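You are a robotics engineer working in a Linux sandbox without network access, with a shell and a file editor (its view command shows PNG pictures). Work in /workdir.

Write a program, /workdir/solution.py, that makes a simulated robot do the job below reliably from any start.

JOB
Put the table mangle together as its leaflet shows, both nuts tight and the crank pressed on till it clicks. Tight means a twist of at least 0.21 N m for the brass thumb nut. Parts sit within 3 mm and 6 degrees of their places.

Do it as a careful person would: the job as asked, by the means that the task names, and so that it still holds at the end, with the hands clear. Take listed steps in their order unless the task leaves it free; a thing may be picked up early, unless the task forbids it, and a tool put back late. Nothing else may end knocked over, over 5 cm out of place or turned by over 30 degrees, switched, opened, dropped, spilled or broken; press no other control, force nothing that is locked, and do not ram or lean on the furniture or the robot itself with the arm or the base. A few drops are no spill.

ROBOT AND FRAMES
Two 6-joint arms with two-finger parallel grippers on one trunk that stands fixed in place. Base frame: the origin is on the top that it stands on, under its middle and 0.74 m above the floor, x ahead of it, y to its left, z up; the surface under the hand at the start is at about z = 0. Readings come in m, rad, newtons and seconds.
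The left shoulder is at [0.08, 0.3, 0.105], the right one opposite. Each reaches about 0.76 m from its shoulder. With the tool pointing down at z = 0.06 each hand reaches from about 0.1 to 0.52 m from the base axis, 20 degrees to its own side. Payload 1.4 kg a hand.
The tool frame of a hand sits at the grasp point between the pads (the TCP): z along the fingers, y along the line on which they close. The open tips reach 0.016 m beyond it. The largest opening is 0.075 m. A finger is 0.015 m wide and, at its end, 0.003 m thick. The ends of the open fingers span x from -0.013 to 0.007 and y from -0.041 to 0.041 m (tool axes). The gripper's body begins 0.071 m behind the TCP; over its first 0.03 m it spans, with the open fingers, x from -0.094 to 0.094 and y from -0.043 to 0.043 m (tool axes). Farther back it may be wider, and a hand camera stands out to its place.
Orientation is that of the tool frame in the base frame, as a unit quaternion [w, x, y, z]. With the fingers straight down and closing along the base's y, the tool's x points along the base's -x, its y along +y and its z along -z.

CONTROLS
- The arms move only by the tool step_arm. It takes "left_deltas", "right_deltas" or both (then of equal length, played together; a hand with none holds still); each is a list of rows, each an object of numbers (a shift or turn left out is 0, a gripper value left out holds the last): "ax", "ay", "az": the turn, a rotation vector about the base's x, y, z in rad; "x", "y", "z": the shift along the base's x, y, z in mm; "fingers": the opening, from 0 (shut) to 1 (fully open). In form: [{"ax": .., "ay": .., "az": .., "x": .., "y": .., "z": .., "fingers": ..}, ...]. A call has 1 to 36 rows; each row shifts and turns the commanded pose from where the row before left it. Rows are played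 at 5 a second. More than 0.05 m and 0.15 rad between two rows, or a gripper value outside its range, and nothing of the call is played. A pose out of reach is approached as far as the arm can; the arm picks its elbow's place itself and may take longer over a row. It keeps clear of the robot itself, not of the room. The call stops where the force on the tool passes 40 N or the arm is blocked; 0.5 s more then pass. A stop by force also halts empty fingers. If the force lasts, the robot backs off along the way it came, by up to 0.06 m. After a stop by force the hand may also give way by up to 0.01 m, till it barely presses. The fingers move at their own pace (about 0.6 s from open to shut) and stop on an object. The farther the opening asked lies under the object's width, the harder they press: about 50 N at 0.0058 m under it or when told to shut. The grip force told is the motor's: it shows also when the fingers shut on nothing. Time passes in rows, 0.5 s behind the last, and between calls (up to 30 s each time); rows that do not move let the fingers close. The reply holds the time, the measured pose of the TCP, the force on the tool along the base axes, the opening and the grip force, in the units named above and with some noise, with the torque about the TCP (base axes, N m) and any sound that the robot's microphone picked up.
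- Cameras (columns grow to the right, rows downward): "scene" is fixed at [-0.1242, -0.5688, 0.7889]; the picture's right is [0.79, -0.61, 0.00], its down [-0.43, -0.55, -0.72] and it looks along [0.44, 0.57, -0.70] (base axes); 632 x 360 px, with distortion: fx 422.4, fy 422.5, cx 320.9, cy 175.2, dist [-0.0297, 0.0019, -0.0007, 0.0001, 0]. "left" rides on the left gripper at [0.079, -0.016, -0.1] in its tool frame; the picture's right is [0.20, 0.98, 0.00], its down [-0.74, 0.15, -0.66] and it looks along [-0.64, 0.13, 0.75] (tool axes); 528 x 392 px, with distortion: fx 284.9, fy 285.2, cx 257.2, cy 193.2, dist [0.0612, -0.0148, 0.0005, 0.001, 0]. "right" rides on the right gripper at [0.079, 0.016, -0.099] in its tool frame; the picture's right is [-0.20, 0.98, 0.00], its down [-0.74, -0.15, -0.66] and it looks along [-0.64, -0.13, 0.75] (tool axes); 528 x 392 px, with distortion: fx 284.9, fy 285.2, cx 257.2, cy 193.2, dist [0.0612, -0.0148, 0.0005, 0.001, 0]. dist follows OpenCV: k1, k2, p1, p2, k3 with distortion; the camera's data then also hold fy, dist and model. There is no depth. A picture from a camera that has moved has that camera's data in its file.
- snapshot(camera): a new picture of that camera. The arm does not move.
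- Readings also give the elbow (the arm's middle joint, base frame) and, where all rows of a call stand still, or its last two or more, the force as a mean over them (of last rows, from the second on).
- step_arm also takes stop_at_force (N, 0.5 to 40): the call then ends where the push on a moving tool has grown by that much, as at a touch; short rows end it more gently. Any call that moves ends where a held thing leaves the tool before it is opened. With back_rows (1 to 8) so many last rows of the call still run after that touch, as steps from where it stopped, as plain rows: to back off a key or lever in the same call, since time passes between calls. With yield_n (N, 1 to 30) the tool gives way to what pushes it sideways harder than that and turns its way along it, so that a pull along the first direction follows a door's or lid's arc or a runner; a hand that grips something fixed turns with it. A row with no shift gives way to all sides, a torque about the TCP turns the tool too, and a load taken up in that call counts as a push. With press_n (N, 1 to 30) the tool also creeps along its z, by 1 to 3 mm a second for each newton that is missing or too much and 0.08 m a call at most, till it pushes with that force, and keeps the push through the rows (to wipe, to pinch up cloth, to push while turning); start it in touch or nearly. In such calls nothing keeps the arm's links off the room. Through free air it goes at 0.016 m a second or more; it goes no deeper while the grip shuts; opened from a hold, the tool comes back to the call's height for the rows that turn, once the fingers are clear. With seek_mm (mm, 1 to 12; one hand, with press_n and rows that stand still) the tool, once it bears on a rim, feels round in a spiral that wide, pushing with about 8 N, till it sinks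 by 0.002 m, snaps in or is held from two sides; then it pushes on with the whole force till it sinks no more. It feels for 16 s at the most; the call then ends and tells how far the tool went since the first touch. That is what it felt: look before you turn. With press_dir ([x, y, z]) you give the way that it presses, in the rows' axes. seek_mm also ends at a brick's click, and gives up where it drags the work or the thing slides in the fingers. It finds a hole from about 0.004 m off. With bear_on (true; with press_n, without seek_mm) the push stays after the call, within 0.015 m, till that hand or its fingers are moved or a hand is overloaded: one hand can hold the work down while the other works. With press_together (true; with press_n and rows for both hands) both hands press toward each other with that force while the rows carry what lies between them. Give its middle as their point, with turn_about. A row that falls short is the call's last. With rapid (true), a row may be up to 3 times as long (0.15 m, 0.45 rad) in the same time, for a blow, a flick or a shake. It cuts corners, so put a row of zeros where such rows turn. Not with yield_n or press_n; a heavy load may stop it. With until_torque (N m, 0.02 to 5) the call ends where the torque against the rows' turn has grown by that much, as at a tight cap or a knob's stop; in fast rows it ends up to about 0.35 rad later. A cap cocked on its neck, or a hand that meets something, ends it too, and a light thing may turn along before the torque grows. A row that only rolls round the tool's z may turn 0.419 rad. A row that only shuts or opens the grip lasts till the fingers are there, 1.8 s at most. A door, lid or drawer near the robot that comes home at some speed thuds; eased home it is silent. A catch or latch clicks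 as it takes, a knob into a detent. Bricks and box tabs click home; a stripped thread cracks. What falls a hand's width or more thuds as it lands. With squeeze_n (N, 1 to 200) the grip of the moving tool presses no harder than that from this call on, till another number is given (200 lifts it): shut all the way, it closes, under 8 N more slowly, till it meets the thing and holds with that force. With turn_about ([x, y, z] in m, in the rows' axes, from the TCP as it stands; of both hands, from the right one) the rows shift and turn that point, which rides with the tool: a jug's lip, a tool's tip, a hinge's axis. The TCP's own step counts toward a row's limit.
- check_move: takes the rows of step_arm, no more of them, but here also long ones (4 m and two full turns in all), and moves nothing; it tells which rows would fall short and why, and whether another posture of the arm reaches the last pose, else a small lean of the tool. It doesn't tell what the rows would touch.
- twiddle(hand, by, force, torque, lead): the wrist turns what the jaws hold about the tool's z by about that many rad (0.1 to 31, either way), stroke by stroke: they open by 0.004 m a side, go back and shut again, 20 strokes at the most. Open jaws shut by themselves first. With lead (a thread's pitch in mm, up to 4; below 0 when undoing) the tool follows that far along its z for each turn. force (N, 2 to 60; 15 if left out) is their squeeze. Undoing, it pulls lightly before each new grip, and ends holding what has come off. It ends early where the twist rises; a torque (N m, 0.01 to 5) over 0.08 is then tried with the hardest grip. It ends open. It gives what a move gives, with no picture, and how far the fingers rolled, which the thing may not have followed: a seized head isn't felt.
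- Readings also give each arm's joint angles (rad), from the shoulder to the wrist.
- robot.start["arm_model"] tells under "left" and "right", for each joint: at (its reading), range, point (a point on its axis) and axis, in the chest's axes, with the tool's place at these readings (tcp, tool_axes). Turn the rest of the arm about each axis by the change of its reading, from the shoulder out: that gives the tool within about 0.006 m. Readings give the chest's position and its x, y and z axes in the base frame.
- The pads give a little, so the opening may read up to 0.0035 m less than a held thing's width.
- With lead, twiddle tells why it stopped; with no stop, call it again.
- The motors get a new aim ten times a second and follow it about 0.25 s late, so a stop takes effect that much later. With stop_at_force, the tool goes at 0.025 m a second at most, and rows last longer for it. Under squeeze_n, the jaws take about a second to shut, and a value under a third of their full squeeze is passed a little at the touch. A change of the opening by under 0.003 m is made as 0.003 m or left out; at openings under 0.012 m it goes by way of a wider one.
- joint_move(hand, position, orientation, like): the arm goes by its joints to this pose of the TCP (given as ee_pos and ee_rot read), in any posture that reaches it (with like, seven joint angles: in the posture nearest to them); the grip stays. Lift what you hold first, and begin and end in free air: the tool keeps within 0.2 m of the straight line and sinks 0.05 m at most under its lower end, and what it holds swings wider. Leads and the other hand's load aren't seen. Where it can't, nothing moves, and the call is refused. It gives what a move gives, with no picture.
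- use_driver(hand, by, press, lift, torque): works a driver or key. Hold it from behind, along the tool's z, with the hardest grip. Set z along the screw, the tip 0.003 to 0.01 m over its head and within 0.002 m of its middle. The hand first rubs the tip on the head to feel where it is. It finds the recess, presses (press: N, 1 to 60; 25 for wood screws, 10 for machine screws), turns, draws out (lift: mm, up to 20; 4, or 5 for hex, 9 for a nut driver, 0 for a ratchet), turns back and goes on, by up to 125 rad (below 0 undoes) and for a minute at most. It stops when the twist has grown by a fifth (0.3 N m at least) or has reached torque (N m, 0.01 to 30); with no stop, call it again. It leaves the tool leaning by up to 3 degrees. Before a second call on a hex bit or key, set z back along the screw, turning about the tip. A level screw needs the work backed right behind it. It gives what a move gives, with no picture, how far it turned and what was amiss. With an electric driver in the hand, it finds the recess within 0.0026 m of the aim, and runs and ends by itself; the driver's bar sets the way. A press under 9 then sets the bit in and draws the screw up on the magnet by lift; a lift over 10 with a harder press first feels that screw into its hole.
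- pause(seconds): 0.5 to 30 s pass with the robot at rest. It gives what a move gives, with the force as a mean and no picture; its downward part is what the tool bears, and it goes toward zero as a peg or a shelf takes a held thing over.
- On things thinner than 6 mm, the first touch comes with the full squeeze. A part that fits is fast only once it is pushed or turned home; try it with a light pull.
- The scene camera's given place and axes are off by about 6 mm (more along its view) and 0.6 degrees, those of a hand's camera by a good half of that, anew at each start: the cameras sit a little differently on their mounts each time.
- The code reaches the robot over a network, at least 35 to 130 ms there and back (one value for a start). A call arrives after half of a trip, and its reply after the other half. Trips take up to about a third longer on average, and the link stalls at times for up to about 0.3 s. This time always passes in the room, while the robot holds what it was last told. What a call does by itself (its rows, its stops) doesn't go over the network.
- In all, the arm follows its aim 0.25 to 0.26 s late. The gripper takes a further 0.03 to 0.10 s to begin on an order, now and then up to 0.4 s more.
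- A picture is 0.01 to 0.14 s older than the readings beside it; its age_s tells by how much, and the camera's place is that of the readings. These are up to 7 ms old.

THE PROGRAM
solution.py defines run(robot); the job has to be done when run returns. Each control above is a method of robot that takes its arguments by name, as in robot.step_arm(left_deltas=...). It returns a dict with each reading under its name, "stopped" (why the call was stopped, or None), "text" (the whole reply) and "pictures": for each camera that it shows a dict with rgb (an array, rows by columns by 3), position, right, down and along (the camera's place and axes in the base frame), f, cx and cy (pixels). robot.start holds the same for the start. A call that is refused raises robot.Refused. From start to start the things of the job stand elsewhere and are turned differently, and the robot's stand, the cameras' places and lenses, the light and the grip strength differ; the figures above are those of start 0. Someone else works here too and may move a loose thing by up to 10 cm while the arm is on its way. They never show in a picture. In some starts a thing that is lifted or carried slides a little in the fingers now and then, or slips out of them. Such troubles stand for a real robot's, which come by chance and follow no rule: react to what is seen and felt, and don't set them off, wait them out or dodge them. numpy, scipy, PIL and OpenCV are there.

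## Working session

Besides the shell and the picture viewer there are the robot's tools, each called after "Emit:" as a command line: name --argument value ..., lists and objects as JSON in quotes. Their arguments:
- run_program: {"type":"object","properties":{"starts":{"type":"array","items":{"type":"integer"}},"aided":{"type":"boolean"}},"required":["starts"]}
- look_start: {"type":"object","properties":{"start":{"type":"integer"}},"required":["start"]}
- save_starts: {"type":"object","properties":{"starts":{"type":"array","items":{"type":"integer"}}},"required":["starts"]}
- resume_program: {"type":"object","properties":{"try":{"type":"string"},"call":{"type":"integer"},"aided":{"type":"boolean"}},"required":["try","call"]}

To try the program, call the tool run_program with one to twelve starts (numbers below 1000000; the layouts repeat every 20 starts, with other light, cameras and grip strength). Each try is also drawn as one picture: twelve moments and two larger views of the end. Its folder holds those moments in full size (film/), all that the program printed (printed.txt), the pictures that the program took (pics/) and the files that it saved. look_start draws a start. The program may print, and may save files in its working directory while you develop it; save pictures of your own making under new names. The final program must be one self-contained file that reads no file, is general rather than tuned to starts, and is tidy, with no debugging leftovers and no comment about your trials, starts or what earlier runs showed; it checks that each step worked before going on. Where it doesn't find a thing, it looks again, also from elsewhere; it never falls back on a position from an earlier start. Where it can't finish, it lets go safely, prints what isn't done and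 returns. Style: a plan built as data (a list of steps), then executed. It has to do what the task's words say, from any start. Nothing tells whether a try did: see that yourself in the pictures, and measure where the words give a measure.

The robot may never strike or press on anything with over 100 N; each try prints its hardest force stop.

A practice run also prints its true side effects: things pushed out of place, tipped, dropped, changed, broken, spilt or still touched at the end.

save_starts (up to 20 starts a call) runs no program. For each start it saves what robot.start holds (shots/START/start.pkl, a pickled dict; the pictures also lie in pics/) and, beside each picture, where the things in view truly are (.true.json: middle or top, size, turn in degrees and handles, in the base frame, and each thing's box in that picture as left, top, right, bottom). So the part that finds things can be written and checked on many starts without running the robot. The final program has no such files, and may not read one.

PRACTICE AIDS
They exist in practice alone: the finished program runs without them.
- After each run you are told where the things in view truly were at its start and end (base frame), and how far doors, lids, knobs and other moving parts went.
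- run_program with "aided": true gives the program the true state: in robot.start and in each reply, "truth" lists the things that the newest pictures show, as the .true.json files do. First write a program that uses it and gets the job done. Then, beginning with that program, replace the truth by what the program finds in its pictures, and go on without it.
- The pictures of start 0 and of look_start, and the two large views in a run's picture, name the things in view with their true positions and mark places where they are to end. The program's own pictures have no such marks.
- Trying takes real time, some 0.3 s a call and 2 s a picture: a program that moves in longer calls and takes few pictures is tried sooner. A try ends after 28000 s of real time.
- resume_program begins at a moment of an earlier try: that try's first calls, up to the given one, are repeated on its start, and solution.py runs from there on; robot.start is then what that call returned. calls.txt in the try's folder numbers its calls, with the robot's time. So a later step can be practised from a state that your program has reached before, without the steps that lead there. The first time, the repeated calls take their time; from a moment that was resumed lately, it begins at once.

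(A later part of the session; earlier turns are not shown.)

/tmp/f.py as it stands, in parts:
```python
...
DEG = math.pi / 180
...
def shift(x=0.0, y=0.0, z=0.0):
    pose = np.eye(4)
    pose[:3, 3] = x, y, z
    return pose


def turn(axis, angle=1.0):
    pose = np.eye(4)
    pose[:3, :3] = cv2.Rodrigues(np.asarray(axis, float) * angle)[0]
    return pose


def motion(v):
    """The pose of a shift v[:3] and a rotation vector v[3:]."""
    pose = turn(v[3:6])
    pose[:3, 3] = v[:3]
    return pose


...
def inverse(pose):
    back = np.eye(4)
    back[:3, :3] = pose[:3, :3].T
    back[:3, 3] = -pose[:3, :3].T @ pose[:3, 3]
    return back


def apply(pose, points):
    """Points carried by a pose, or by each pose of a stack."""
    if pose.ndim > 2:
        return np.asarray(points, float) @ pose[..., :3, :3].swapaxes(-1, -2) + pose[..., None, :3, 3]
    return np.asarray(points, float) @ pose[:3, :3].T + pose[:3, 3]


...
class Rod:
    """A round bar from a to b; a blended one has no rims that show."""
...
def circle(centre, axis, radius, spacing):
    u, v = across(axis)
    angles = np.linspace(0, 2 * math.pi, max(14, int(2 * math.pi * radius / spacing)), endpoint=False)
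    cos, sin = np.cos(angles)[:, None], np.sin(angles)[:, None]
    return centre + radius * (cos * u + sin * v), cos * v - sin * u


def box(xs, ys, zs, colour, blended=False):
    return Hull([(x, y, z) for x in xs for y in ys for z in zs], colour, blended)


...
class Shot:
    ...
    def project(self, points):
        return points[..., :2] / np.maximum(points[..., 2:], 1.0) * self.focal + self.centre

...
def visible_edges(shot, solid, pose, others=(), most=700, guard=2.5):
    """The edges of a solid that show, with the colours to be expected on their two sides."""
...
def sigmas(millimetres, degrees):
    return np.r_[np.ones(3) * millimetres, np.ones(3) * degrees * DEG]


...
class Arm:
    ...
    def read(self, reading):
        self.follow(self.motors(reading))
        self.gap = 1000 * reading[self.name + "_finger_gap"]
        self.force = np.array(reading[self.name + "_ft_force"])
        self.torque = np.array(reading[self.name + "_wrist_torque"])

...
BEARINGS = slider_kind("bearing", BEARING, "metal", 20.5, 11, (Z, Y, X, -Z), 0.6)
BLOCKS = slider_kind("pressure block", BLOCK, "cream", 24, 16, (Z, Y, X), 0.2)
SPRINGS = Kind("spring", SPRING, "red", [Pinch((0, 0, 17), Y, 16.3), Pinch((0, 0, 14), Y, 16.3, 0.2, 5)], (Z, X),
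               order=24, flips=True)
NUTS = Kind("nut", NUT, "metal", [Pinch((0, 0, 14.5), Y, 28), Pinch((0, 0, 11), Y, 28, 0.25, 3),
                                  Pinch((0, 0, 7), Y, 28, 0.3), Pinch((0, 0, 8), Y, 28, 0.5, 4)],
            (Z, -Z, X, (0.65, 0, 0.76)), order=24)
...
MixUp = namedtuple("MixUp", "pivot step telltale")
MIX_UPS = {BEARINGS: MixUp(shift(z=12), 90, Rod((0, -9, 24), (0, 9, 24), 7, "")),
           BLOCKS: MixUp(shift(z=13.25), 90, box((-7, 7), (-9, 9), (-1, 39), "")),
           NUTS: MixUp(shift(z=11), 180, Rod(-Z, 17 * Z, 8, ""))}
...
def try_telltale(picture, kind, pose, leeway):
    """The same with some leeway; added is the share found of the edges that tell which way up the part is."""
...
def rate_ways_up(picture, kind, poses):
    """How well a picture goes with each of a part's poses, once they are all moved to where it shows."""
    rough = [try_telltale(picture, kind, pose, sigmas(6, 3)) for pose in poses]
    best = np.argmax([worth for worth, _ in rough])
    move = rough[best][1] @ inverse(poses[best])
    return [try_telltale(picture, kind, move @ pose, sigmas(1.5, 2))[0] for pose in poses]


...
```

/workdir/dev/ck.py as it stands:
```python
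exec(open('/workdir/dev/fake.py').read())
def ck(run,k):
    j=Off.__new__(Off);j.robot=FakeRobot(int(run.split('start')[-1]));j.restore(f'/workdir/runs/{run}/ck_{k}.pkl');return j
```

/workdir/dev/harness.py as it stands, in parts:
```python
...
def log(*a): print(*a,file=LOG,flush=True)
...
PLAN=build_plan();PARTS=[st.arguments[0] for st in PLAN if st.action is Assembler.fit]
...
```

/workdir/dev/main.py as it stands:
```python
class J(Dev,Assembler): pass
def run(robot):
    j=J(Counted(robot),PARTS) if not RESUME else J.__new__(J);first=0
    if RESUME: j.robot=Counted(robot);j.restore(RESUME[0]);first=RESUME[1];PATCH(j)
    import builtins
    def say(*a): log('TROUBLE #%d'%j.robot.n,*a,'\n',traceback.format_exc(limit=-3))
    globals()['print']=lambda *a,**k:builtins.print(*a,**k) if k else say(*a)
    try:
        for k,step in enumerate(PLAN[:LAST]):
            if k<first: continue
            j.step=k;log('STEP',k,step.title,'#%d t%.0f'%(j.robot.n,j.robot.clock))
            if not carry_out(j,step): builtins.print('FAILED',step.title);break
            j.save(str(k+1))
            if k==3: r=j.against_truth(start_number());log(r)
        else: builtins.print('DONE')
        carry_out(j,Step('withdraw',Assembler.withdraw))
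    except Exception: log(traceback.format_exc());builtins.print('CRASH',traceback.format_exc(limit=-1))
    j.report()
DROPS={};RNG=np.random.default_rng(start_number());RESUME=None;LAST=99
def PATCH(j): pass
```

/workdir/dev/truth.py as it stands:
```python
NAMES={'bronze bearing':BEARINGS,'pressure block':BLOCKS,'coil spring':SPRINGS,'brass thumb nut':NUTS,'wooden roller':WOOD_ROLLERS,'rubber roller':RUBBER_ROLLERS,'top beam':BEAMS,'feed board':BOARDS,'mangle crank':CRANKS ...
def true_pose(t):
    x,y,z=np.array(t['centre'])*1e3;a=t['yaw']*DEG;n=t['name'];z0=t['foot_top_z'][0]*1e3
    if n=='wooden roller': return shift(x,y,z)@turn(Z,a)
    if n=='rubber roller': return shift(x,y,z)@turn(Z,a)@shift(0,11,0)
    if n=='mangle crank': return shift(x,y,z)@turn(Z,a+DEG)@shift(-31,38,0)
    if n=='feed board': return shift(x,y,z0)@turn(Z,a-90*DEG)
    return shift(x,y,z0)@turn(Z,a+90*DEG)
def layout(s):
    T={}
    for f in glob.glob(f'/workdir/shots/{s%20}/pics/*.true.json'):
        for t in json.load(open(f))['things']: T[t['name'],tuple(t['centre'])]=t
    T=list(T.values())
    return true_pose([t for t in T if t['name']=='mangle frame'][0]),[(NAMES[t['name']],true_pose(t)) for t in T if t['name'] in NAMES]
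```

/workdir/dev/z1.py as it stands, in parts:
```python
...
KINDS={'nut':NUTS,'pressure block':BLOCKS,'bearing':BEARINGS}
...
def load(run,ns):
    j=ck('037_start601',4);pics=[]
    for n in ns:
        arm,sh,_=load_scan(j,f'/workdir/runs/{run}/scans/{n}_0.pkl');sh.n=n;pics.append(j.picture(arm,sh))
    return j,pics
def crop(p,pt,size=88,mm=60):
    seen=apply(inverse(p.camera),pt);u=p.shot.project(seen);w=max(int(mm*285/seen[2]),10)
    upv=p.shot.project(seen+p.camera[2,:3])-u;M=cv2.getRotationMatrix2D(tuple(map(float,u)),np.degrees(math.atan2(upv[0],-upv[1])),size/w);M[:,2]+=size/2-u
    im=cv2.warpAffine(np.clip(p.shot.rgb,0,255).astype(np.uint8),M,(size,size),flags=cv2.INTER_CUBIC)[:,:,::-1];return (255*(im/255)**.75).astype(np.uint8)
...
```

```bash
cd /workdir && ls runs/040_start618/pics | grep png | tr '\n' ' ' | cut -c1-2500; sed -n 195,216p runs/040_start618/calls.txt | cut -c1-150
```

```text
000_left.png 000_right.png 000_scene.png 004_left.png 006_left.png 008_left.png 012_right.png 014_right.png 016_right.png 017_scene.png 020_left.png 024_left.png 028_left.png 032_left.png 035_left.png 037_left.png 043_right.png 047_right.png 051_right.png 053_right.png 056_right.png 062_left.png 069_right.png 074_left.png 077_left.png 079_left.png 083_right.png 087_right.png 089_right.png 092_right.png 095_right.png 097_right.png 099_right.png 107_right.png 110_right.png 117_right.png 121_right.png 123_right.png 125_right.png 129_right.png 132_right.png 134_right.png 138_right.png 139_left.png 142_right.png 143_left.png 147_right.png 148_left.png 151_right.png 152_left.png 157_right.png 161_right.png 163_right.png 165_right.png 169_right.png 176_right.png 178_right.png 182_right.png 184_right.png 187_right.png 189_right.png 191_right.png 193_right.png 197_right.png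 199_right.png 201_right.png 205_right.png 209_right.png 211_right.png 214_right.png 215_left.png 217_right.png 218_left.png 226_right.png 227_left.png 230_right.png 231_left.png 234_left.png 240_right.png 245_left.png 251_right.png 256_left.png 258_left.png 261_left.png 265_right.png 267_right.png 270_right.png 274_left.png 276_left.png 278_left.png 282_right.png 285_right.png 287_right.png 289_right.png 292_left.png 296_right.png 298_right.png 301_right.png 303_right.png 305_right.png 307_right.png 309_right.png 311_right.png 314_right.png 319_left.png 323_right.png 327_right.png 330_left.png 335_right.png 339_left.png 344_right.png 347_left.png 351_right.png 354_right.png 356_right.png 359_right.png 362_left.png 364_left.png 367_right.png 370_right.png 372_right.png 374_right.png 376_right.png 378_right.png 380_right.png 383_left.png 388_right.png 392_left.png 396_right.png 399_right.png 405_left.png 408_right.png 410_right.png 412_right.png 414_right.png 417_right.png 421_right.png 423_right.png 426_right.png 428_right.png 430_right.png 432_right.png 434_right.png 436_right.png 438_right.png 441_left.png 445_left.png 447_left.png 450_left.png 452_left.png 455_right.png 458_right.png 460_right.png 463_left.png 465_left.png 468_left.png 472_right.png 474_right.png 476_right.png 478_right.png 480_right.png 482_right.png 484_right.png 486_right.png 490_left.png 494_right.png 498_left.png 502_right.png 505_right.png 507_right.png 511_left.png 513_left.png 517_right.png 519_right.png 522_left.png 524_left.png 526_left.png 528_left.png 531_right.png 533_right.png 535_right.png 537_right.png 539_righ
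195 397.1 s step_arm
196 397.1 s snapshot
197 397.3 s snapshot
198 404.2 s step_arm
199 406.9 s step_arm
200 407.0 s snapshot
201 413.6 s step_arm
202 420.8 s step_arm
203 421.6 s step_arm
204 423.0 s step_arm
205 423.1 s snapshot
206 430.3 s step_arm
207 431.1 s step_arm
208 437.2 s step_arm
209 437.3 s snapshot
210 444.1 s step_arm
211 444.9 s step_arm
212 445.8 s step_arm
213 453.0 s step_arm
214 453.9 s step_arm
215 454.0 s snapshot
216 461.1 s step_arm
```

```bash
cd /workdir && python3 - <<'E'
import cv2,numpy as np
d='runs/040_start618/pics/'
ims=[cv2.imread(d+n+'.png') for n in ['227_left','234_left','240_right','245_left','251_right','256_left']]
cv2.imwrite('/tmp/a.png',np.vstack([np.hstack(ims[:3]),np.hstack(ims[3:])]))
E
```

```text
(no output)
```

View /tmp/a.png

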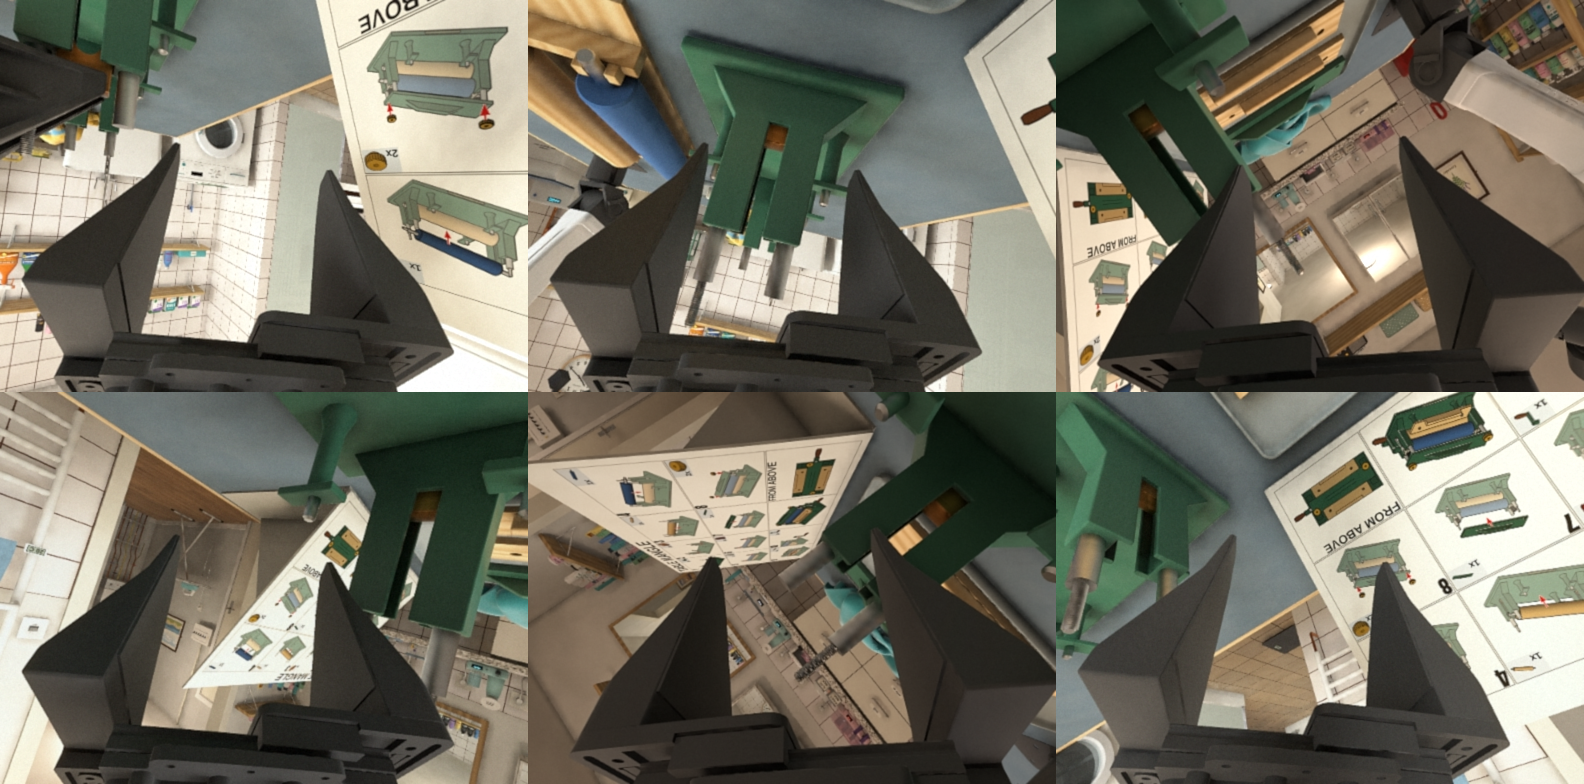

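```bash
cd /workdir && python3 - <<'E'
import cv2,numpy as np
d='runs/040_start618/pics/'
out=[]
for n,(x,y) in [('227_left',(90,65)),('234_left',(248,138)),('240_right',(90,122)),('245_left',(427,113)),('251_right',(412,112)),('256_left',(92,103)),('215_left',(100,90)),('218_left',(100,90))]:
    im=cv2.imread(d+n+'.png');w=32 if n[:3] not in('215','218','227') else 60
    c=im[max(y-w,0):y+w,max(x-w,0):x+w];c=(255*(c/255)**.6).astype(np.uint8)
    out.append(cv2.resize(c,(320,320),interpolation=cv2.INTER_CUBIC)[::-1,::-1])
cv2.imwrite('/tmp/a.png',np.vstack([np.hstack(out[:4]),np.hstack(out[4:])]))
E
grep -n "BEARING\b\|BEARING =" -A6 src/20_models.py | head -60
```

```text
84:BEARING = Solid(notched(0, 24, "bronze"), 1.3)
85-BLOCK = Solid([*notched(26.5, 0, "white"), Rod(26.5 * Z, 35.8 * Z, 4.5, "white", True),
86-               Rod(35.8 * Z, 38 * Z, 3.1, "white")], 1.3)
87-SPRING = Solid([Rod(0.1 * Z, 25.9 * Z, 8.0, "red")], 1.0, outlined=True)
88-NUT = Solid([Rod(6 * Z, 16 * Z, 14, "brass"), Rod(0 * Z, 6 * Z, 7, "brass"),
89-             bore(16 * Z, Z, 3), bore(0 * Z, -Z, 3)], 1.5)
90-WOOD_ROLLER = roller_solid("wood", 140)
```

View /tmp/a.png

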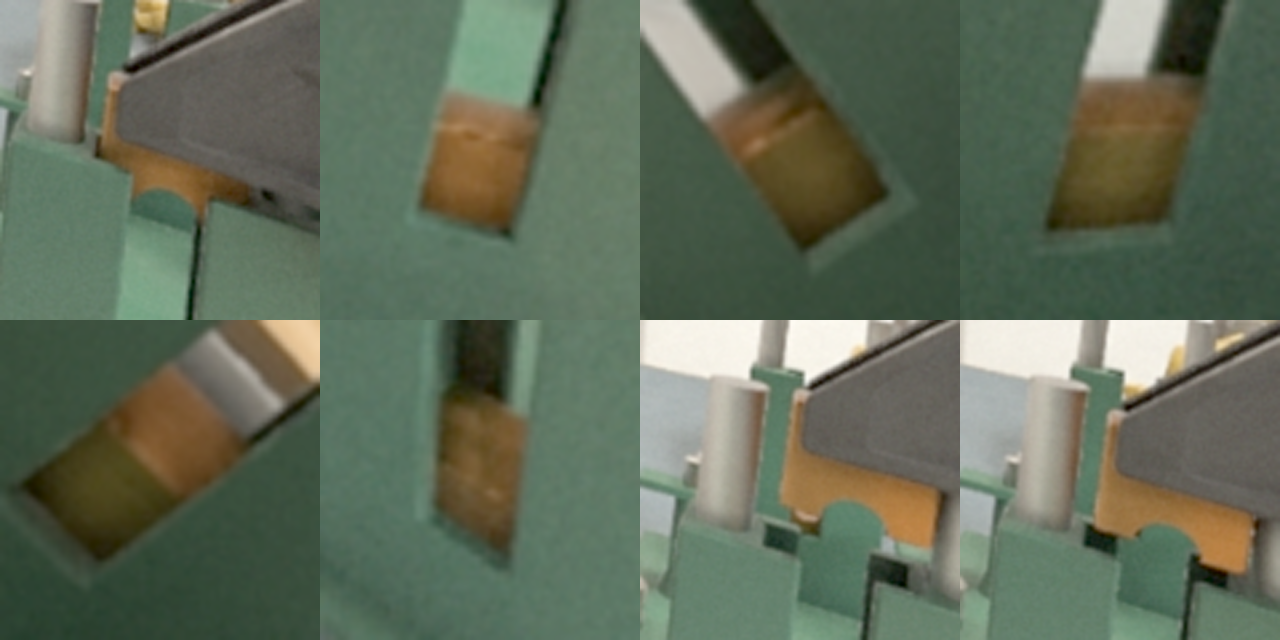

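```bash
cd /workdir && cat > dev/z8.py <<'E'
import sys
src=open('/workdir/dev/z1.py').read().split("if __name__")[0];exec(src)
run='040_start618';ns=[147,149,152,154,156,158,160,162]
j,pics=load(run,[n for n in ns if os.path.exists(f'/workdir/runs/{run}/scans/{n}_0.pkl')])
pose=pickle.load(open(f'/workdir/runs/{run}/scans/156_side.pkl','rb'))
print(pose.round(2),[p.shot.n for p in pics])
ims=[crop(p,apply(pose,BEARINGS.middle),300,70) for p in pics]
while len(ims)%4: ims.append(0*ims[0])
cv2.imwrite('/tmp/a.png',np.vstack([np.hstack(ims[i:i+4]) for i in range(0,len(ims),4)]))
E
sed -i '1a import os' dev/z8.py; cat dev/rp.py | head -40; python3 dev/z8.py
```

```text
# replay helpers: scan(j,run,file) sets the state of a saved scan and returns arm, shot
exec(open('/workdir/dev/ck.py').read())
def scan_files(run): return sorted(glob.glob(f'/workdir/runs/{run}/scans/*_0.pkl'),key=lambda f:int(f.split('/')[-1].split('_')[0]))
def load_scan(j,f):
    d=pickle.load(open(f,'rb'))
    for h,a in j.arms.items():
        a.link=d['link'][h];a.error,a.parent.local,a.camera.local,a.gap=d['arms'][h]
    pool=[j.frame,j.rest,*j.parts];j.things=[]
    for name,T in d['things']:
        b=next(p for p in pool if p.name==name);pool.remove(b);b.parent=None;b.local=T;j.things.append(b)
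    sh=Shot(d['pic']);return j.arms[d['hand']],sh,int(f.split('/')[-1].split('_')[0])Traceback (most recent call last):
  File "/workdir/dev/z8.py", line 6, in <module>
    pose=pickle.load(open(f'/workdir/runs/{run}/scans/156_side.pkl','rb'))
                     ~~~~^^^^^^^^^^^^^^^^^^^^^^^^^^^^^^^^^^^^^^^^^^^^^^^^
FileNotFoundError: [Errno 2] No such file or directory: '/workdir/runs/040_start618/scans/156_side.pkl'
```

View /tmp/a.png

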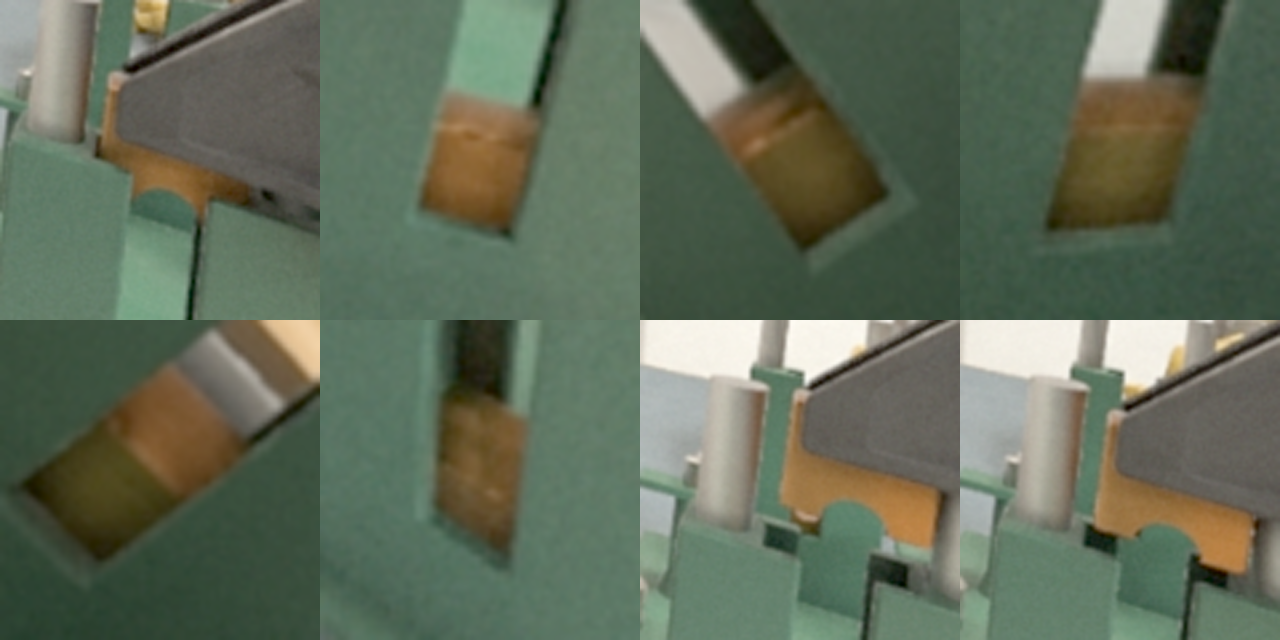

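```bash
cd /workdir && ls runs/040_start618/scans | grep "^1[456]" | tr '\n' ' '; grep -n "def scored" -A12 dev/*.py src/*.py | head -40; cat > dev/z8.py <<'E'
import sys,os
src=open('/workdir/dev/z1.py').read().split("if __name__")[0];exec(src)
run='040_start618';ns=[147,149,152,154,156,158,160,162]
j,pics=load(run,[n for n in ns if os.path.exists(f'/workdir/runs/{run}/scans/{n}_0.pkl')])
pose=motion(np.r_[257,-464.2,17.2,np.array([-70.7,-65.5,-76.4])*DEG])
print(pose.round(2),[p.shot.n for p in pics])
ims=[crop(p,apply(pose,BEARINGS.middle),300,70) for p in pics]
while len(ims)%4: ims.append(0*ims[0])
cv2.imwrite('/tmp/a.png',np.vstack([np.hstack(ims[i:i+4]) for i in range(0,len(ims),4)]))
E
python3 dev/z8.py
```

```text
147_0.pkl 149_0.pkl 152_0.pkl 154_0.pkl 156_0.pkl 156_notch.pkl 158_0.pkl 158_notch.pkl 160_0.pkl 160_notch.pkl 162_0.pkl 162_notch.pkl [[  -0.03    0.99    0.1   257.  ]
 [  -0.05   -0.11    0.99 -464.2 ]
 [   1.      0.03    0.05   17.2 ]
 [   0.      0.      0.      1.  ]] [147, 149, 152, 154, 156, 158, 160, 162]
```

View /tmp/a.png

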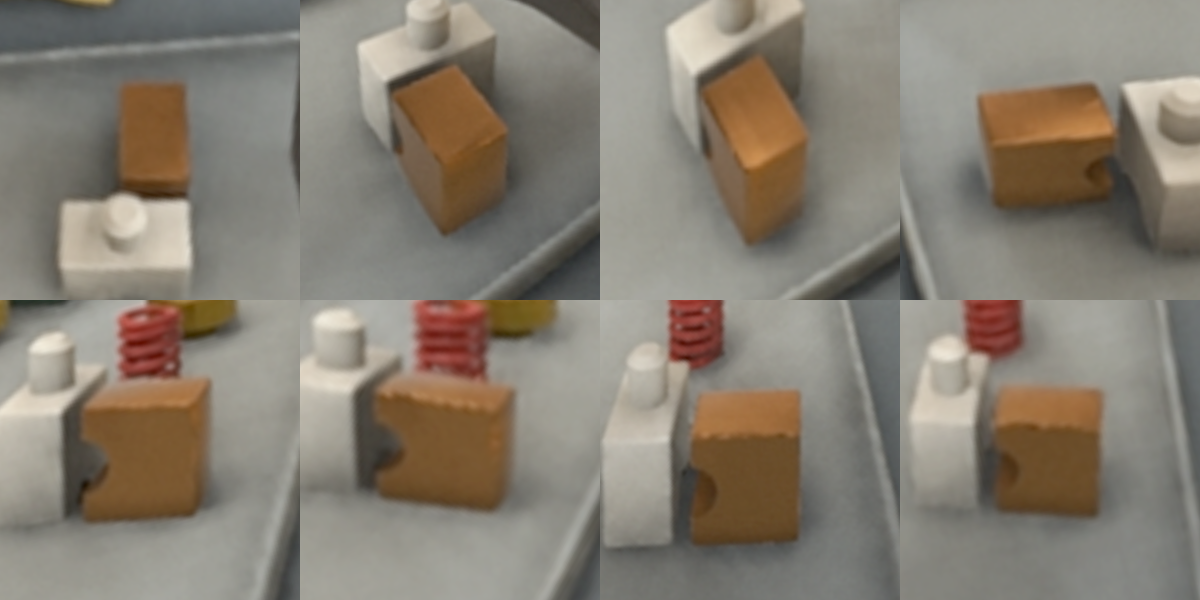

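```bash
cd /workdir && cat > dev/z8.py <<'E'
import sys,os
src=open('/workdir/dev/z1.py').read().split("if __name__")[0];exec(src)
run='040_start618';ns=[156,158,160,162]
j,pics=load(run,ns)
pose=motion(np.r_[257,-464.2,17.2,np.array([-70.7,-65.5,-76.4])*DEG])
d=pickle.load(open(f'/workdir/runs/{run}/scans/156_notch.pkl','rb'));print(type(d), d if not isinstance(d,np.ndarray) else d.round(2))
pose=d if isinstance(d,np.ndarray) else pose
print([(t.name,t.local[:3,3].round()) for t in j.things])
K=BEARINGS;pivot,step,_=MIX_UPS[K]
poses=[pose@pivot@turn(Y,a*DEG)@inverse(pivot) for a in range(0,360,step)]
def over(p,T,size=300,mm=70):
    pt=apply(pose,K.middle);im=crop(p,pt,size,mm).copy()
    seen=apply(inverse(p.camera),pt);u=p.shot.project(seen);w=max(int(mm*285/seen[2]),10)
    upv=p.shot.project(seen+p.camera[2,:3])-u;M=cv2.getRotationMatrix2D(tuple(map(float,u)),np.degrees(math.atan2(upv[0],-upv[1])),size/w);M[:,2]+=size/2-u
    e=visible_edges(p.shot,K.solid,inverse(p.camera)@T,p.others)
    for q in p.shot.project(apply(inverse(p.camera)@T,e.points)):
        v=M@np.r_[q,1];cv2.circle(im,(int(v[0]),int(v[1])),2,(0,255,0),-1)
    return im
rows=[]
for p in pics:
    rough=[try_telltale(p,K,T,sigmas(6,3)) for T in poses];best=np.argmax([w for w,_ in rough]);move=rough[best][1]@inverse(poses[best])
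    fine=[try_telltale(p,K,move@T,sigmas(1.5,2)) for T in poses]
    print(p.shot.n,np.round([w for w,_ in rough],2),np.round([w for w,_ in fine],2))
    rows.append(np.vstack([over(p,poses[0]),over(p,fine[0][1]),over(p,fine[2][1])]))
cv2.imwrite('/tmp/a.png',np.hstack(rows))
E
python3 dev/z8.py; sed -n 563,580p runs/040_start618/log.txt | cut -c1-160
```

```text
<class 'numpy.ndarray'> [[  -0.01    0.99    0.13  255.99]
 [  -0.06   -0.13    0.99 -464.16]
 [   1.      0.01    0.06   16.89]
 [   0.      0.      0.      1.  ]]
[('frame', array([393., -15.,  -0.])), ('rubber roller', array([242., -26.,  32.])), ('roller rest', array([205., -27.,   0.])), ('feed board', array([296., 234.,   3.])), ('wooden roller', array([166., -24.,  32.])), ('top beam', array([295., 409.,   2.])), ('feed board', array([276., 316.,   3.])), ('spring', array([ 319., -362.,    2.])), ('nut', array([ 371., -435.,    2.])), ('spring', array([ 319., -435.,    2.])), ('pressure block', array([ 265., -435.,    2.])), ('pressure block', array([ 265., -362.,    2.])), ('nut', array([ 372., -362.,    1.])), ('crank', array([ 410., -360.,   13.])), ('bearing', array([ 400., -139.,   34.]))]
156 [0.62 0.54 0.61 0.52] [0.66 0.37 0.64 0.47]
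158 [0.61 0.59 0.62 0.53] [0.61 0.34 0.64 0.5 ]
160 [0.88 0.56 1.27 0.68] [0.88 0.33 1.25 0.52]
162 [1.07 0.61 1.33 0.74] [0.92 0.35 1.34 0.6 ]
    #169 r bearing sup 0.76 n 77 fit [-1.1  0.5 -0.3] [ 0.5 -0.2  0.6]
      play #170 r 1 off [ 0.6 -0.1 -0.4] dq [ 0.    0.14 -0.04 -0.13 -0.14 -0.15] push [ 1 -1  1 -1 -1  1] c [ 0.01  0.11 -0.17  0.18  0.06  0.06] w [0.14 0.2  
      fingers #171 r to 0: 14.2 {'squeeze_n': 25.0} 25.4 
      play #172 r 9 off [ 0.1  0.5 -0.6] dq [-0.01  0.16  0.    0.06 -0.12  0.15] push [ 1 -1 -1  1 -1  1] c [-0.01  0.07 -0.19  0.16  0.06  0.06] w [0.14 0.21 
    #173 r frame sup 0.00 n 0 fit [0. 0. 0.] [0. 0. 0.]
    #173 r bearing sup 0.63 n 102 fit [-1.4  0.1  2.2] [-1.3  1.7 -2.2]
  PLAN 0.8 R [] w15 pick held seat 88/0.28
      play #175 r 65 off [ 0.7 -1.6  1.6] dq [-0.14 -0.25  0.29 -0.52 -0.05 -0.41] push [ 1  1  1  1  1 -1] c [ 0.01  0.19 -0.23  0.16  0.07  0.18] w [0.14 0.22
    #176 r frame sup 0.69 n 67 fit [0.2 3.2 0.7] [0.4 0.  0.1]
    #176 r bearing sup 0.35 n 30 fit [ 0.5  0.3 -0.2] [ 0.6 -0.9  0.4]
      play #177 r 4 off [-0.3  0.2  0.5] dq [ 0.06 -0.05 -0.21  0.51  0.15  0.22] push [ 1  1  1 -1  1 -1] c [-0.06  0.2  -0.19  0.1   0.05  0.17] w [0.14 0.22 
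    #178 r frame sup 0.68 n 109 fit [0.2 1.1 0. ] [ 0.3 -0.  -0.1]
    #178 r bearing sup 0.45 n 15 fit [-1.1  0.3  0.8] [-0.3 -1.   0.2]
      play #179 l 22 off [-1.   0.   1.2] dq [-0.08 -0.33  0.12 -0.04 -0.29 -0.54] push [-1  1  1 -1  1  1] c [ 0.06  0.09 -0.03 -0.2   0.26  0.2 ] w [0.18 0.25
      play #180 r 1 off [-0.2  0.8 -0.5] dq [ 0.06  0.11 -0.2   0.29  0.01  0.04] push [-1  1  1 -1 -1 -1] c [-0.05  0.18 -0.16  0.06  0.06  0.2 ] w [0.14 0.22 
    #181 r frame sup 0.57 n 111 fit [0.2 0.8 0. ] [ 0.1 -0.  -0. ]
    #181 r bearing sup 0.35 n 12 fit [-0.7  0.2  0.4] [ 0.1 -0.2  0.2]
    #182 l frame sup 0.63 n 523 fit [0.4 0.7 0.2] [ 0.1 -0.1 -0.1]
```

View /tmp/a.png

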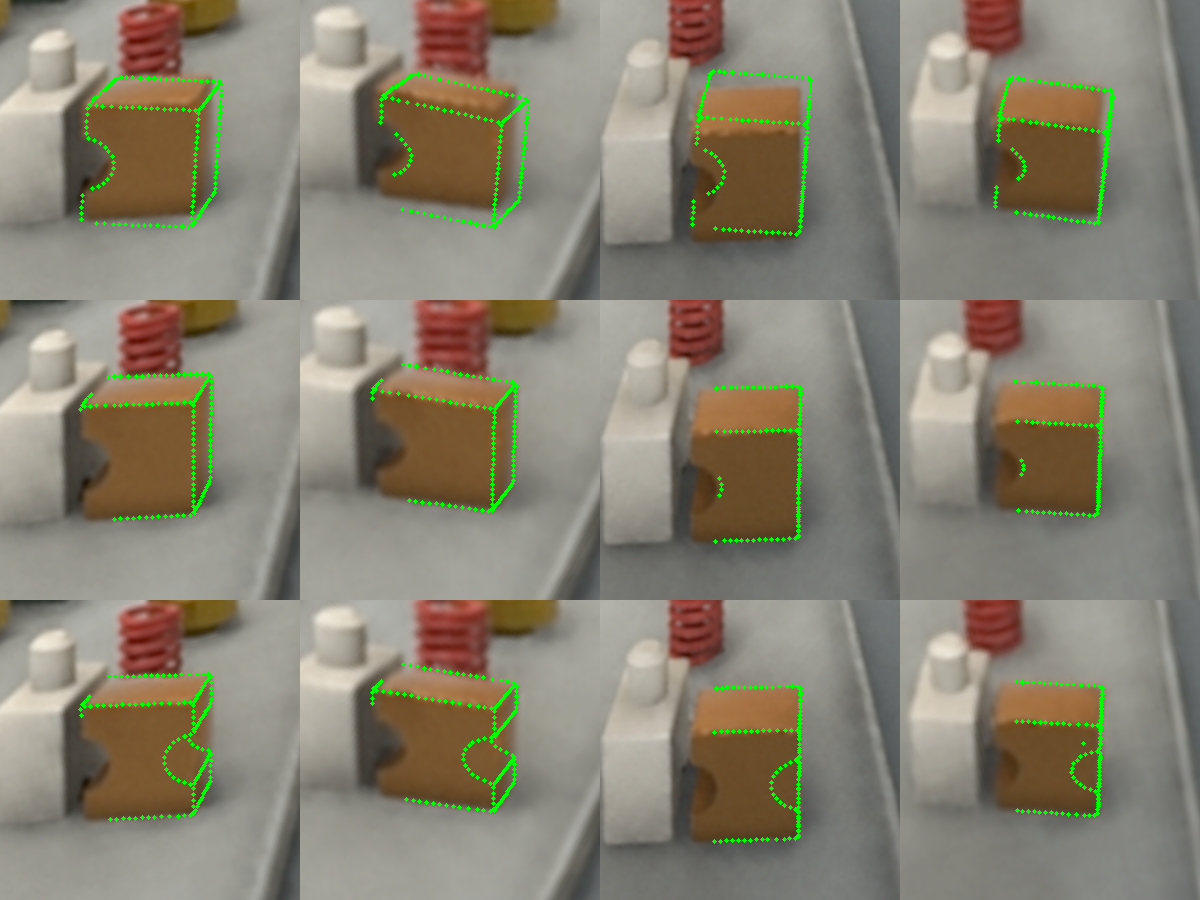

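```bash
cd /workdir && for f in z4 z6 z7; do echo "== $f"; cat dev/$f.py; done; grep -n "def in_sight" -A16 src/70_robot.py; grep -n "def notched" -A16 src/20_models.py; grep -n "scored" -A8 dev/main.py dev/toss*.py dev/lib.py | head -60
```

```text
== z4
__name__='x';exec(open('/workdir/dev/y6.py').read())
for k,(run,cur) in list(enumerate(checks('037')))[int(sys.argv[1])::2]:
    pics,pose=load_check(run,cur)
    f=lambda s:'%d %.2f/%.2f'%(s.argmax(),s.max()/2,np.diff(np.sort(s))[-1])
    print(k,'level',f(np.sum([rate_ways_up(p,BEARINGS,quarters(pose)) for p in pics[:2]],0)),' plain',f(np.sum([rate_ways_up(p,BEARINGS,pose@MIX_UPS[BEARINGS].turns) for p in pics[:2]],0)),flush=True)
== z6
__name__='x';exec(open('/workdir/dev/z1.py').read())
for k,(run,trio,side,K) in list(enumerate(cases('039','SIDE','pressure block')))[int(sys.argv[1])::2]:
    j,pics=load(run,side);pose=pickle.load(open(f'/workdir/runs/{run}/scans/{side[0]}_side.pkl','rb'));pv,step,_=MIX_UPS[K]
    s=np.sum([rate_ways_up(p,K,[pose@pv@turn(Y,a*DEG)@inverse(pv) for a in range(0,360,step)]) for p in pics],0)
    print(k,'%d %.2f/%.2f'%(s.argmax(),s.max()/2,np.diff(np.sort(s))[-1]),flush=True)
== z7
__name__='x';exec(open('/workdir/dev/z1.py').read())
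C=cases('039','SIDE','pressure block');ims=[]
for k in (25,15):
    run,trio,side,K=C[k];j,pics=load(run,trio[-1:]+side);pose=pickle.load(open(f'/workdir/runs/{run}/scans/{side[0]}_side.pkl','rb'))
    for p in pics:
        e=visible_edges(p.shot,K.solid,inverse(p.camera)@pose)
        p.shot.rgb=p.shot.rgb.copy()
        for u in e.pixels.round().astype(int)[::2]: p.shot.rgb[u[1],u[0]]=(255,0,0)
        ims.append(crop(p,apply(pose,K.middle),200,90))
cv2.imwrite('/tmp/a.png',np.hstack(ims))
136:    def in_sight(self, arm, without=None):
137-        """The solids that can hide something from an arm's camera, with their poses in it."""
138-        back, other = inverse(arm.camera.placed()), self.other(arm)
139-        solids = [(body.solid, body) for body in (arm, other, *self.things) if body is not without]
140-        return [(solid, back @ body.placed()) for solid, body in (*solids, (OWN_PALM, arm), (WRIST, other))]
141-
142-    def suppose(self, part, parent, pose, sigma):
143-        self.belief.assume(part, parent, pose)
144-        self.belief.widen(part, part.wobble(sigma))
145-
146-    def measure(self, arm, shot, body):
147-        """Fit a body to a picture and, if it is there, learn from that. Tells whether it was."""
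148-        pose, slope = relative(arm.camera, body), self.belief.slope(arm.camera, body)
149-        extents, spans, rough = body.solid.extents, body.solid.spans, 0.2 if body is self.frame or body is arm else 0.6
150-        line = pose[:3, :3].T @ apply(pose, body.solid.marks.mean(0))
151-        noise = np.diag(np.square([0.2] * 3 + list(rough * 1.3 / spans)))
152-        noise[:3, :3] += np.outer(line, line) * (rough / np.median(extents)) ** 2
38:def notched(plain, open_side, colour):
39-    """A slide block from its plain face to the face with the shaft's notch."""
40-    deep = math.copysign(6.3, open_side - plain)
41-    floor, knee = open_side - deep, open_side - 0.62 * deep
42-    pieces = [box((-13.5, 13.5), (-7.5, 7.5), (plain, floor), colour)]
43-    for t in BOTH:
44-        pieces += [prism([(t * 13.5, floor), (t * 13.5, knee), (t * 4.7, knee), (t * 1.6, floor)], (-7.5, 7.5), colour),
45-                   prism([(t * 13.5, knee), (t * 13.5, open_side), (t * 6.3, open_side), (t * 4.7, knee)],
46-                         (-7.5, 7.5), colour)]
47-    return pieces
48-
49-
50-def roller_solid(colour, right_end, stub=()):
51-    return Solid([Rod(-110 * Y, 110 * Y, 22, colour), Rod(110 * Y, 140 * Y, 5.6, "steel"),
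52-                  Rod(-110 * Y, -right_end * Y, 5.6, "steel"), *stub], 3)
53-
54-
```

```bash
cd /workdir && ls runs/*/scans/*_notch.pkl | cut -d/ -f2 | uniq -c; ls runs/*/scans/*_side.pkl | cut -d/ -f2 | uniq -c; nproc; cat dev/toss2.py; cat dev/mk.sh
```

```text
     20 037_start601
     12 037_start603
     12 037_start605
      8 037_start607
      4 037_start609
      8 037_start613
     10 037_start614
      6 037_start616
      6 037_start618
      4 037_start619
     10 039_start601
      6 039_start602
     14 039_start604
     18 039_start606
     34 039_start610
     16 039_start611
     38 039_start613
      8 039_start615
     22 039_start616
     14 039_start617
     10 040_start601
     14 040_start602
     24 040_start608
      4 040_start618
      3 039_start601
      1 039_start602
     14 039_start604
     14 039_start606
      1 039_start610
     14 039_start611
     14 039_start613
     12 039_start615
     14 039_start616
     14 039_start617
2
class J(Dev,Assembler):
    def survey(s):
        super().survey();n=len(s.things);s.check_others(None);log('   OTHERS',n,len(s.things))
DROPS={8:1,9:1,13:1,5:.5}
J.save=lambda s,tag:None
J.noted=lambda s,arm,shot,body,before,fit:log('    #%d'%shot.n,arm.name[0],body.name,'sup %.2f n %d'%(fit.support,fit.count),'fit',short(motion(fit.values)))
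#!/bin/bash
# mk.sh 'python overrides' : build solution.py from the modules + harness + dev/main.py
cd /workdir; (cat src/[0-9]*.py dev/harness.py dev/main.py; echo "$1") > solution.py; python3 -m py_compile solution.py
```

```bash
cd /workdir && grep -n "scored" -A8 dev/harness.py | head -30; cat > dev/z9.py <<'E'
__name__='x';exec(open('/workdir/dev/z1.py').read())
import os
def groups():
    out=[]
    for f in sorted(glob.glob('/workdir/runs/03[79]_*/log.txt')+glob.glob('/workdir/runs/04*/log.txt')):
        run=f.split('/')[-2];cur=[];K=None
        for l in open(f):
            m=re.match(r"\s*NOTCH #(\d+) (.*)",l)
            if m:
                cur.append(int(m.group(1)));K=next((k for n,k in KINDS.items() if n in m.group(2)),BEARINGS)
            elif cur and re.match(r"\s*(PLAN|TROUBLE|AGREED|STEP)",l):
                out.append((run,cur,K));cur=[]
        if cur: out.append((run,cur,K))
    return out
NEW=MIX_UPS[BEARINGS]._replace(telltale=box((-7,7),(-9,9),(16,23),""));OLD=MixUp(shift(z=12), 90, Rod((0, -9, 24), (0, 9, 24), 7, ""))
SMALL=[k.solid for k in (BEARINGS,BLOCKS,NUTS,SPRINGS)]
if len(sys.argv)>1:
  for k,(run,ns,K) in list(enumerate(groups()))[int(sys.argv[1])::2]:
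    j,pics=load(run,ns);pose=pickle.load(open(f'/workdir/runs/{run}/scans/{ns[0]}_notch.pkl','rb'));pv,step,_=MIX_UPS[K]
    if not isinstance(pose,np.ndarray) or pose.shape!=(4,4): print(k,run,'fmt',type(pose));continue
    poses=[pose@pv@turn(Y,a*DEG)@inverse(pv) for a in range(0,360,step)]
    f=lambda s:'%d %.2f/%.2f'%(s.argmax(),s.max()/len(ns),np.diff(np.sort(s))[-1])
    MIX_UPS[BEARINGS]=OLD;a=np.sum([rate_ways_up(p,K,poses) for p in pics],0)
    MIX_UPS[BEARINGS]=NEW;bare=[p._replace(others=[o for o in p.others if o[0] not in SMALL]) for p in pics]
    b=np.sum([rate_ways_up(p,K,poses) for p in bare],0)
    print(k,run,ns[0],len(ns),K.name[:5],'old',f(a),' new',f(b),'DIFF' if a.argmax()!=b.argmax() else '',flush=True)
E
(python3 dev/z9.py 0 > /tmp/z0.txt 2>&1 & python3 dev/z9.py 1 > /tmp/z1.txt 2>&1; wait); sort -n /tmp/z0.txt /tmp/z1.txt
```

```text
107:def _scored(s,picture,part,scores):
108-    pose=part.placed();w=unit(picture.camera[:3,3]-pose[:3,3]);log('   NOTCH #%d'%picture.shot.n,upname(pose),scores,part.name,'face %.2f up %.2f d %.0f'%(abs(w@pose[:3,1]),w[2],np.linalg.norm(picture.camera[:3,3]-pose[:3,3])))
109-    pickle.dump(pose,open('scans/%d_notch.pkl'%picture.shot.n,'wb'))
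110:Dev.scored=_scored
Still running in the background as job /tmp/bash_jobs.1000/e6063257d2d7 (pid 9467).
```

```bash
sleep 120; sort -n /tmp/z0.txt /tmp/z1.txt | cut -c1-100; ps aux | grep z9 | head -3
```

```text
0 037_start601 70 2 beari old 0 1.29/1.16  new 0 1.14/1.32 
1 037_start601 86 4 beari old 2 0.59/0.58  new 2 0.45/0.42 
2 037_start601 100 2 beari old 0 1.12/0.96  new 0 1.05/1.27 
3 037_start601 130 2 beari old 0 1.53/1.27  new 0 1.53/1.87 
4 037_start601 159 2 beari old 0 1.47/1.55  new 0 1.42/1.59 
5 037_start601 206 2 beari old 0 1.15/0.87  new 0 1.06/1.05 
6 037_start601 243 2 beari old 0 1.15/1.26  new 0 1.22/1.48 
7 037_start601 266 2 beari old 0 1.03/1.12  new 0 1.17/1.43 
8 037_start601 302 2 beari old 0 1.49/1.78  new 0 1.48/1.84 
9 037_start603 96 2 beari old 0 1.58/1.88  new 0 1.55/1.99 
10 037_start603 242 4 beari old 2 0.66/0.46  new 2 0.44/0.07 
11 037_start603 341 2 beari old 0 1.52/1.52  new 0 1.51/1.76 
12 037_start603 375 2 beari old 0 1.62/1.83  new 0 1.59/2.01 
13 037_start603 408 2 beari old 0 1.69/1.68  new 0 1.68/2.12 
14 037_start605 86 2 beari old 0 1.62/1.82  new 0 1.57/1.89 
15 037_start605 121 2 beari old 0 1.49/1.59  new 0 1.40/1.55 
16 037_start605 150 2 beari old 0 1.39/1.49  new 0 1.34/1.49 
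17 037_start605 200 2 beari old 0 1.63/1.84  new 0 1.62/1.95 
18 037_start605 234 2 beari old 0 1.64/1.89  new 0 1.69/2.13 
19 037_start605 284 2 beari old 0 1.62/1.81  new 0 1.60/1.96 
20 037_start607 79 2 beari old 0 1.64/1.85  new 0 1.64/2.03 
21 037_start607 172 2 beari old 0 1.52/1.60  new 0 1.43/1.57 
22 037_start607 228 2 beari old 3 1.51/0.55  new 3 1.34/1.18 
23 037_start607 261 2 beari old 0 1.40/1.71  new 0 1.32/1.66 
24 037_start609 96 2 beari old 0 1.56/1.73  new 0 1.51/1.96 
25 037_start609 190 2 beari old 0 1.53/1.24  new 0 1.58/2.14 
26 037_start613 66 2 beari old 0 1.49/1.24  new 0 1.50/1.94 
27 037_start613 96 2 beari old 0 1.45/1.35  new 0 1.42/1.59 
28 037_start613 130 2 beari old 0 1.51/1.71  new 0 1.50/1.79 
29 037_start613 179 2 beari old 0 1.37/1.44  new 0 1.41/1.63 
30 037_start614 77 2 beari old 0 1.18/1.03  new 0 1.17/1.15 
31 037_start614 141 2 beari old 1 1.39/1.51  new 1 1.37/1.56 
32 037_start614 168 2 beari old 0 1.37/1.45  new 0 1.34/1.50 
33 037_start614 192 2 beari old 0 1.20/1.08  new 0 1.33/1.48 
34 037_start614 223 2 beari old 0 1.64/1.73  new 0 1.62/2.07 
35 037_start616 64 2 beari old 2 1.08/0.98  new 2 1.06/1.02 
36 037_start616 104 2 beari old 0 1.44/1.73  new 0 1.44/1.77 
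37 037_start616 151 2 beari old 0 1.29/1.45  new 0 1.20/1.33 
38 037_start618 80 2 beari old 0 1.56/1.81  new 0 1.50/1.84 
39 037_start618 126 2 beari old 1 1.59/1.79  new 1 1.55/1.94 
40 037_start618 175 2 beari old 0 1.70/1.54  new 0 1.73/2.24 
41 037_start619 114 2 beari old 0 1.46/1.49  new 0 1.52/1.77 
42 037_start619 223 2 beari old 0 1.76/2.05  new 0 1.74/2.22 
43 039_start601 77 2 beari old 0 1.26/1.25  new 0 1.26/1.41 
44 039_start601 151 2 beari old 0 0.98/1.05  new 0 0.96/1.10 
45 039_start601 180 2 beari old 0 1.03/1.15  new 0 0.86/0.89 
46 039_start601 329 4 nut old 0 0.56/0.67  new 1 0.65/0.92 DIFF
47 039_start602 141 2 beari old 0 1.43/1.03  new 0 1.17/0.95 
48 039_start602 169 2 beari old 0 1.28/1.36  new 0 1.13/1.00 
49 039_start602 201 2 beari old 0 1.26/1.41  new 0 1.16/1.35 
50 039_start604 137 2 beari old 0 1.36/1.64  new 0 1.45/1.86 
51 039_start604 165 2 beari old 0 1.44/1.69  new 0 1.34/1.55 
52 039_start604 219 2 beari old 0 1.37/1.33  new 0 1.45/1.69 
53 039_start604 276 2 beari old 0 1.65/1.96  new 0 1.68/2.36 
54 039_start604 304 2 beari old 0 1.70/1.74  new 0 1.70/1.95 
55 039_start604 343 2 beari old 2 1.64/1.28  new 2 1.67/2.27 
56 039_start604 466 2 nut old 1 1.65/1.59  new 1 1.65/1.59 
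57 039_start606 93 2 beari old 0 1.44/1.65  new 0 1.37/1.72 
58 039_start606 147 2 beari old 0 1.06/0.93  new 0 0.91/0.70 
59 039_start606 221 2 beari old 0 1.40/1.42  new 0 1.35/1.44 
60 039_start606 243 2 beari old 0 1.16/1.24  new 0 0.98/0.94 
61 039_start606 262 2 beari old 0 1.28/1.17  new 0 1.07/1.05 
62 039_start606 296 2 beari old 0 1.59/1.25  new 0 1.64/2.21 
63 039_start606 416 2 nut old 0 1.46/2.00  new 0 1.46/2.00 
64 039_start606 452 2 nut old 0 1.41/0.89  new 0 1.41/0.89 
65 039_start606 492 2 nut old 0 1.36/1.48  new 0 1.36/1.48 
66 039_start610 121 2 beari old 0 1.42/1.51  new 0 1.37/1.50 
67 039_start610 172 2 beari old 0 1.13/0.76  new 0 1.05/0.96 
68 039_start610 234 2 beari old 0 1.23/1.28  new 0 1.14/1.25 
69 039_start610 264 2 beari old 0 1.15/0.62  new 0 1.13/1.03 
70 039_start610 293 2 beari old 0 1.10/0.74  new 0 1.08/1.31 
agent     9500  0.0  0.0   4320  2600 ?        S    11:01   0:00 grep z9
```

```bash
cd /workdir && grep -n "^STEP\|^TROUBLE\|INJECTED\|OTHERS" runs/040_start601/log.txt | cut -c1-150 | head -70; cat runs/040_start601/printed.txt | tail -5 | cut -c1-400
```

```text
1:STEP 0 fold the arms back #0 t0
16:STEP 1 find the frame #15 t17
27:STEP 2 take the measure of the arms #21 t37
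50:STEP 3 find the parts #43 t96
265:STEP 4 fit the right bearing #64 t167
359:STEP 5 fit the left bearing #119 t245
472:STEP 6 fit the wooden roller #186 t350
549:STEP 7 fit the rubber roller #231 t419
623:STEP 8 fit the right pressure block #273 t482
660:  INJECTED pressure block [ 381.5 -259.6  163.5] [  0.6   0.4 179.6]
662:TROUBLE #290 fit the right pressure block: injected 
671:    log('  INJECTED',arm.load.name,short(arm.load.placed()));s.set_fingers(arm,0);raise Dropped('injected')
750:STEP 9 fit the left pressure block #326 t562
908:TROUBLE #351 fit the left pressure block: the fingers did not close on the pressure block as they should 
1023:  INJECTED pressure block [ 528.  -297.6  118.4] [ 73.5  13.9 158.2]
1025:TROUBLE #380 fit the left pressure block: injected 
1034:    log('  INJECTED',arm.load.name,short(arm.load.placed()));s.set_fingers(arm,0);raise Dropped('injected')
1147:TROUBLE #404 fit the left pressure block: no way to bring the pressure block to its place 
1316:STEP 10 fit the right spring #453 t915
1442:STEP 11 fit the left spring #504 t1012
1546:STEP 12 fit the top beam #556 t1113
1613:STEP 13 fit the right nut #595 t1172
1738:  INJECTED nut [ 515.4 -276.6  104.8] [  -3.9   -3.2 -149.5]
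1740:TROUBLE #627 fit the right nut: injected 
1749:    log('  INJECTED',arm.load.name,short(arm.load.placed()));s.set_fingers(arm,0);raise Dropped('injected')
1840:STEP 14 fit the left nut #672 t1313
1990:TROUBLE #713 fit the left nut: the nut is not to be found 
2084:TROUBLE #750 fit the left nut: the nut is not to be found 
2176:TROUBLE #785 fit the left nut: the nut is not to be found 
2341:TROUBLE #822 fit the left nut: the nut is not to be found 
2445:TROUBLE #862 fit the left nut: the nut is not to be found 
2558:TROUBLE #896 fit the left nut: the nut is not to be found 
2670:TROUBLE #932 fit the left nut: the nut is not to be found 
2823:TROUBLE #966 fit the left nut: the nut is not to be found 
2958:TROUBLE #1005 fit the left nut: the nut is not to be found 
3071:TROUBLE #1044 fit the left nut: the nut is not to be found 
3178:TROUBLE #1082 fit the left nut: the nut is not to be found 
3288:TROUBLE #1115 fit the left nut: the nut is not to be found 
3414:TROUBLE #1154 fit the left nut: the nut is not to be found 
3555:TROUBLE #1195 fit the left nut: the nut is not to be found 
FAILED fit the left nut
```

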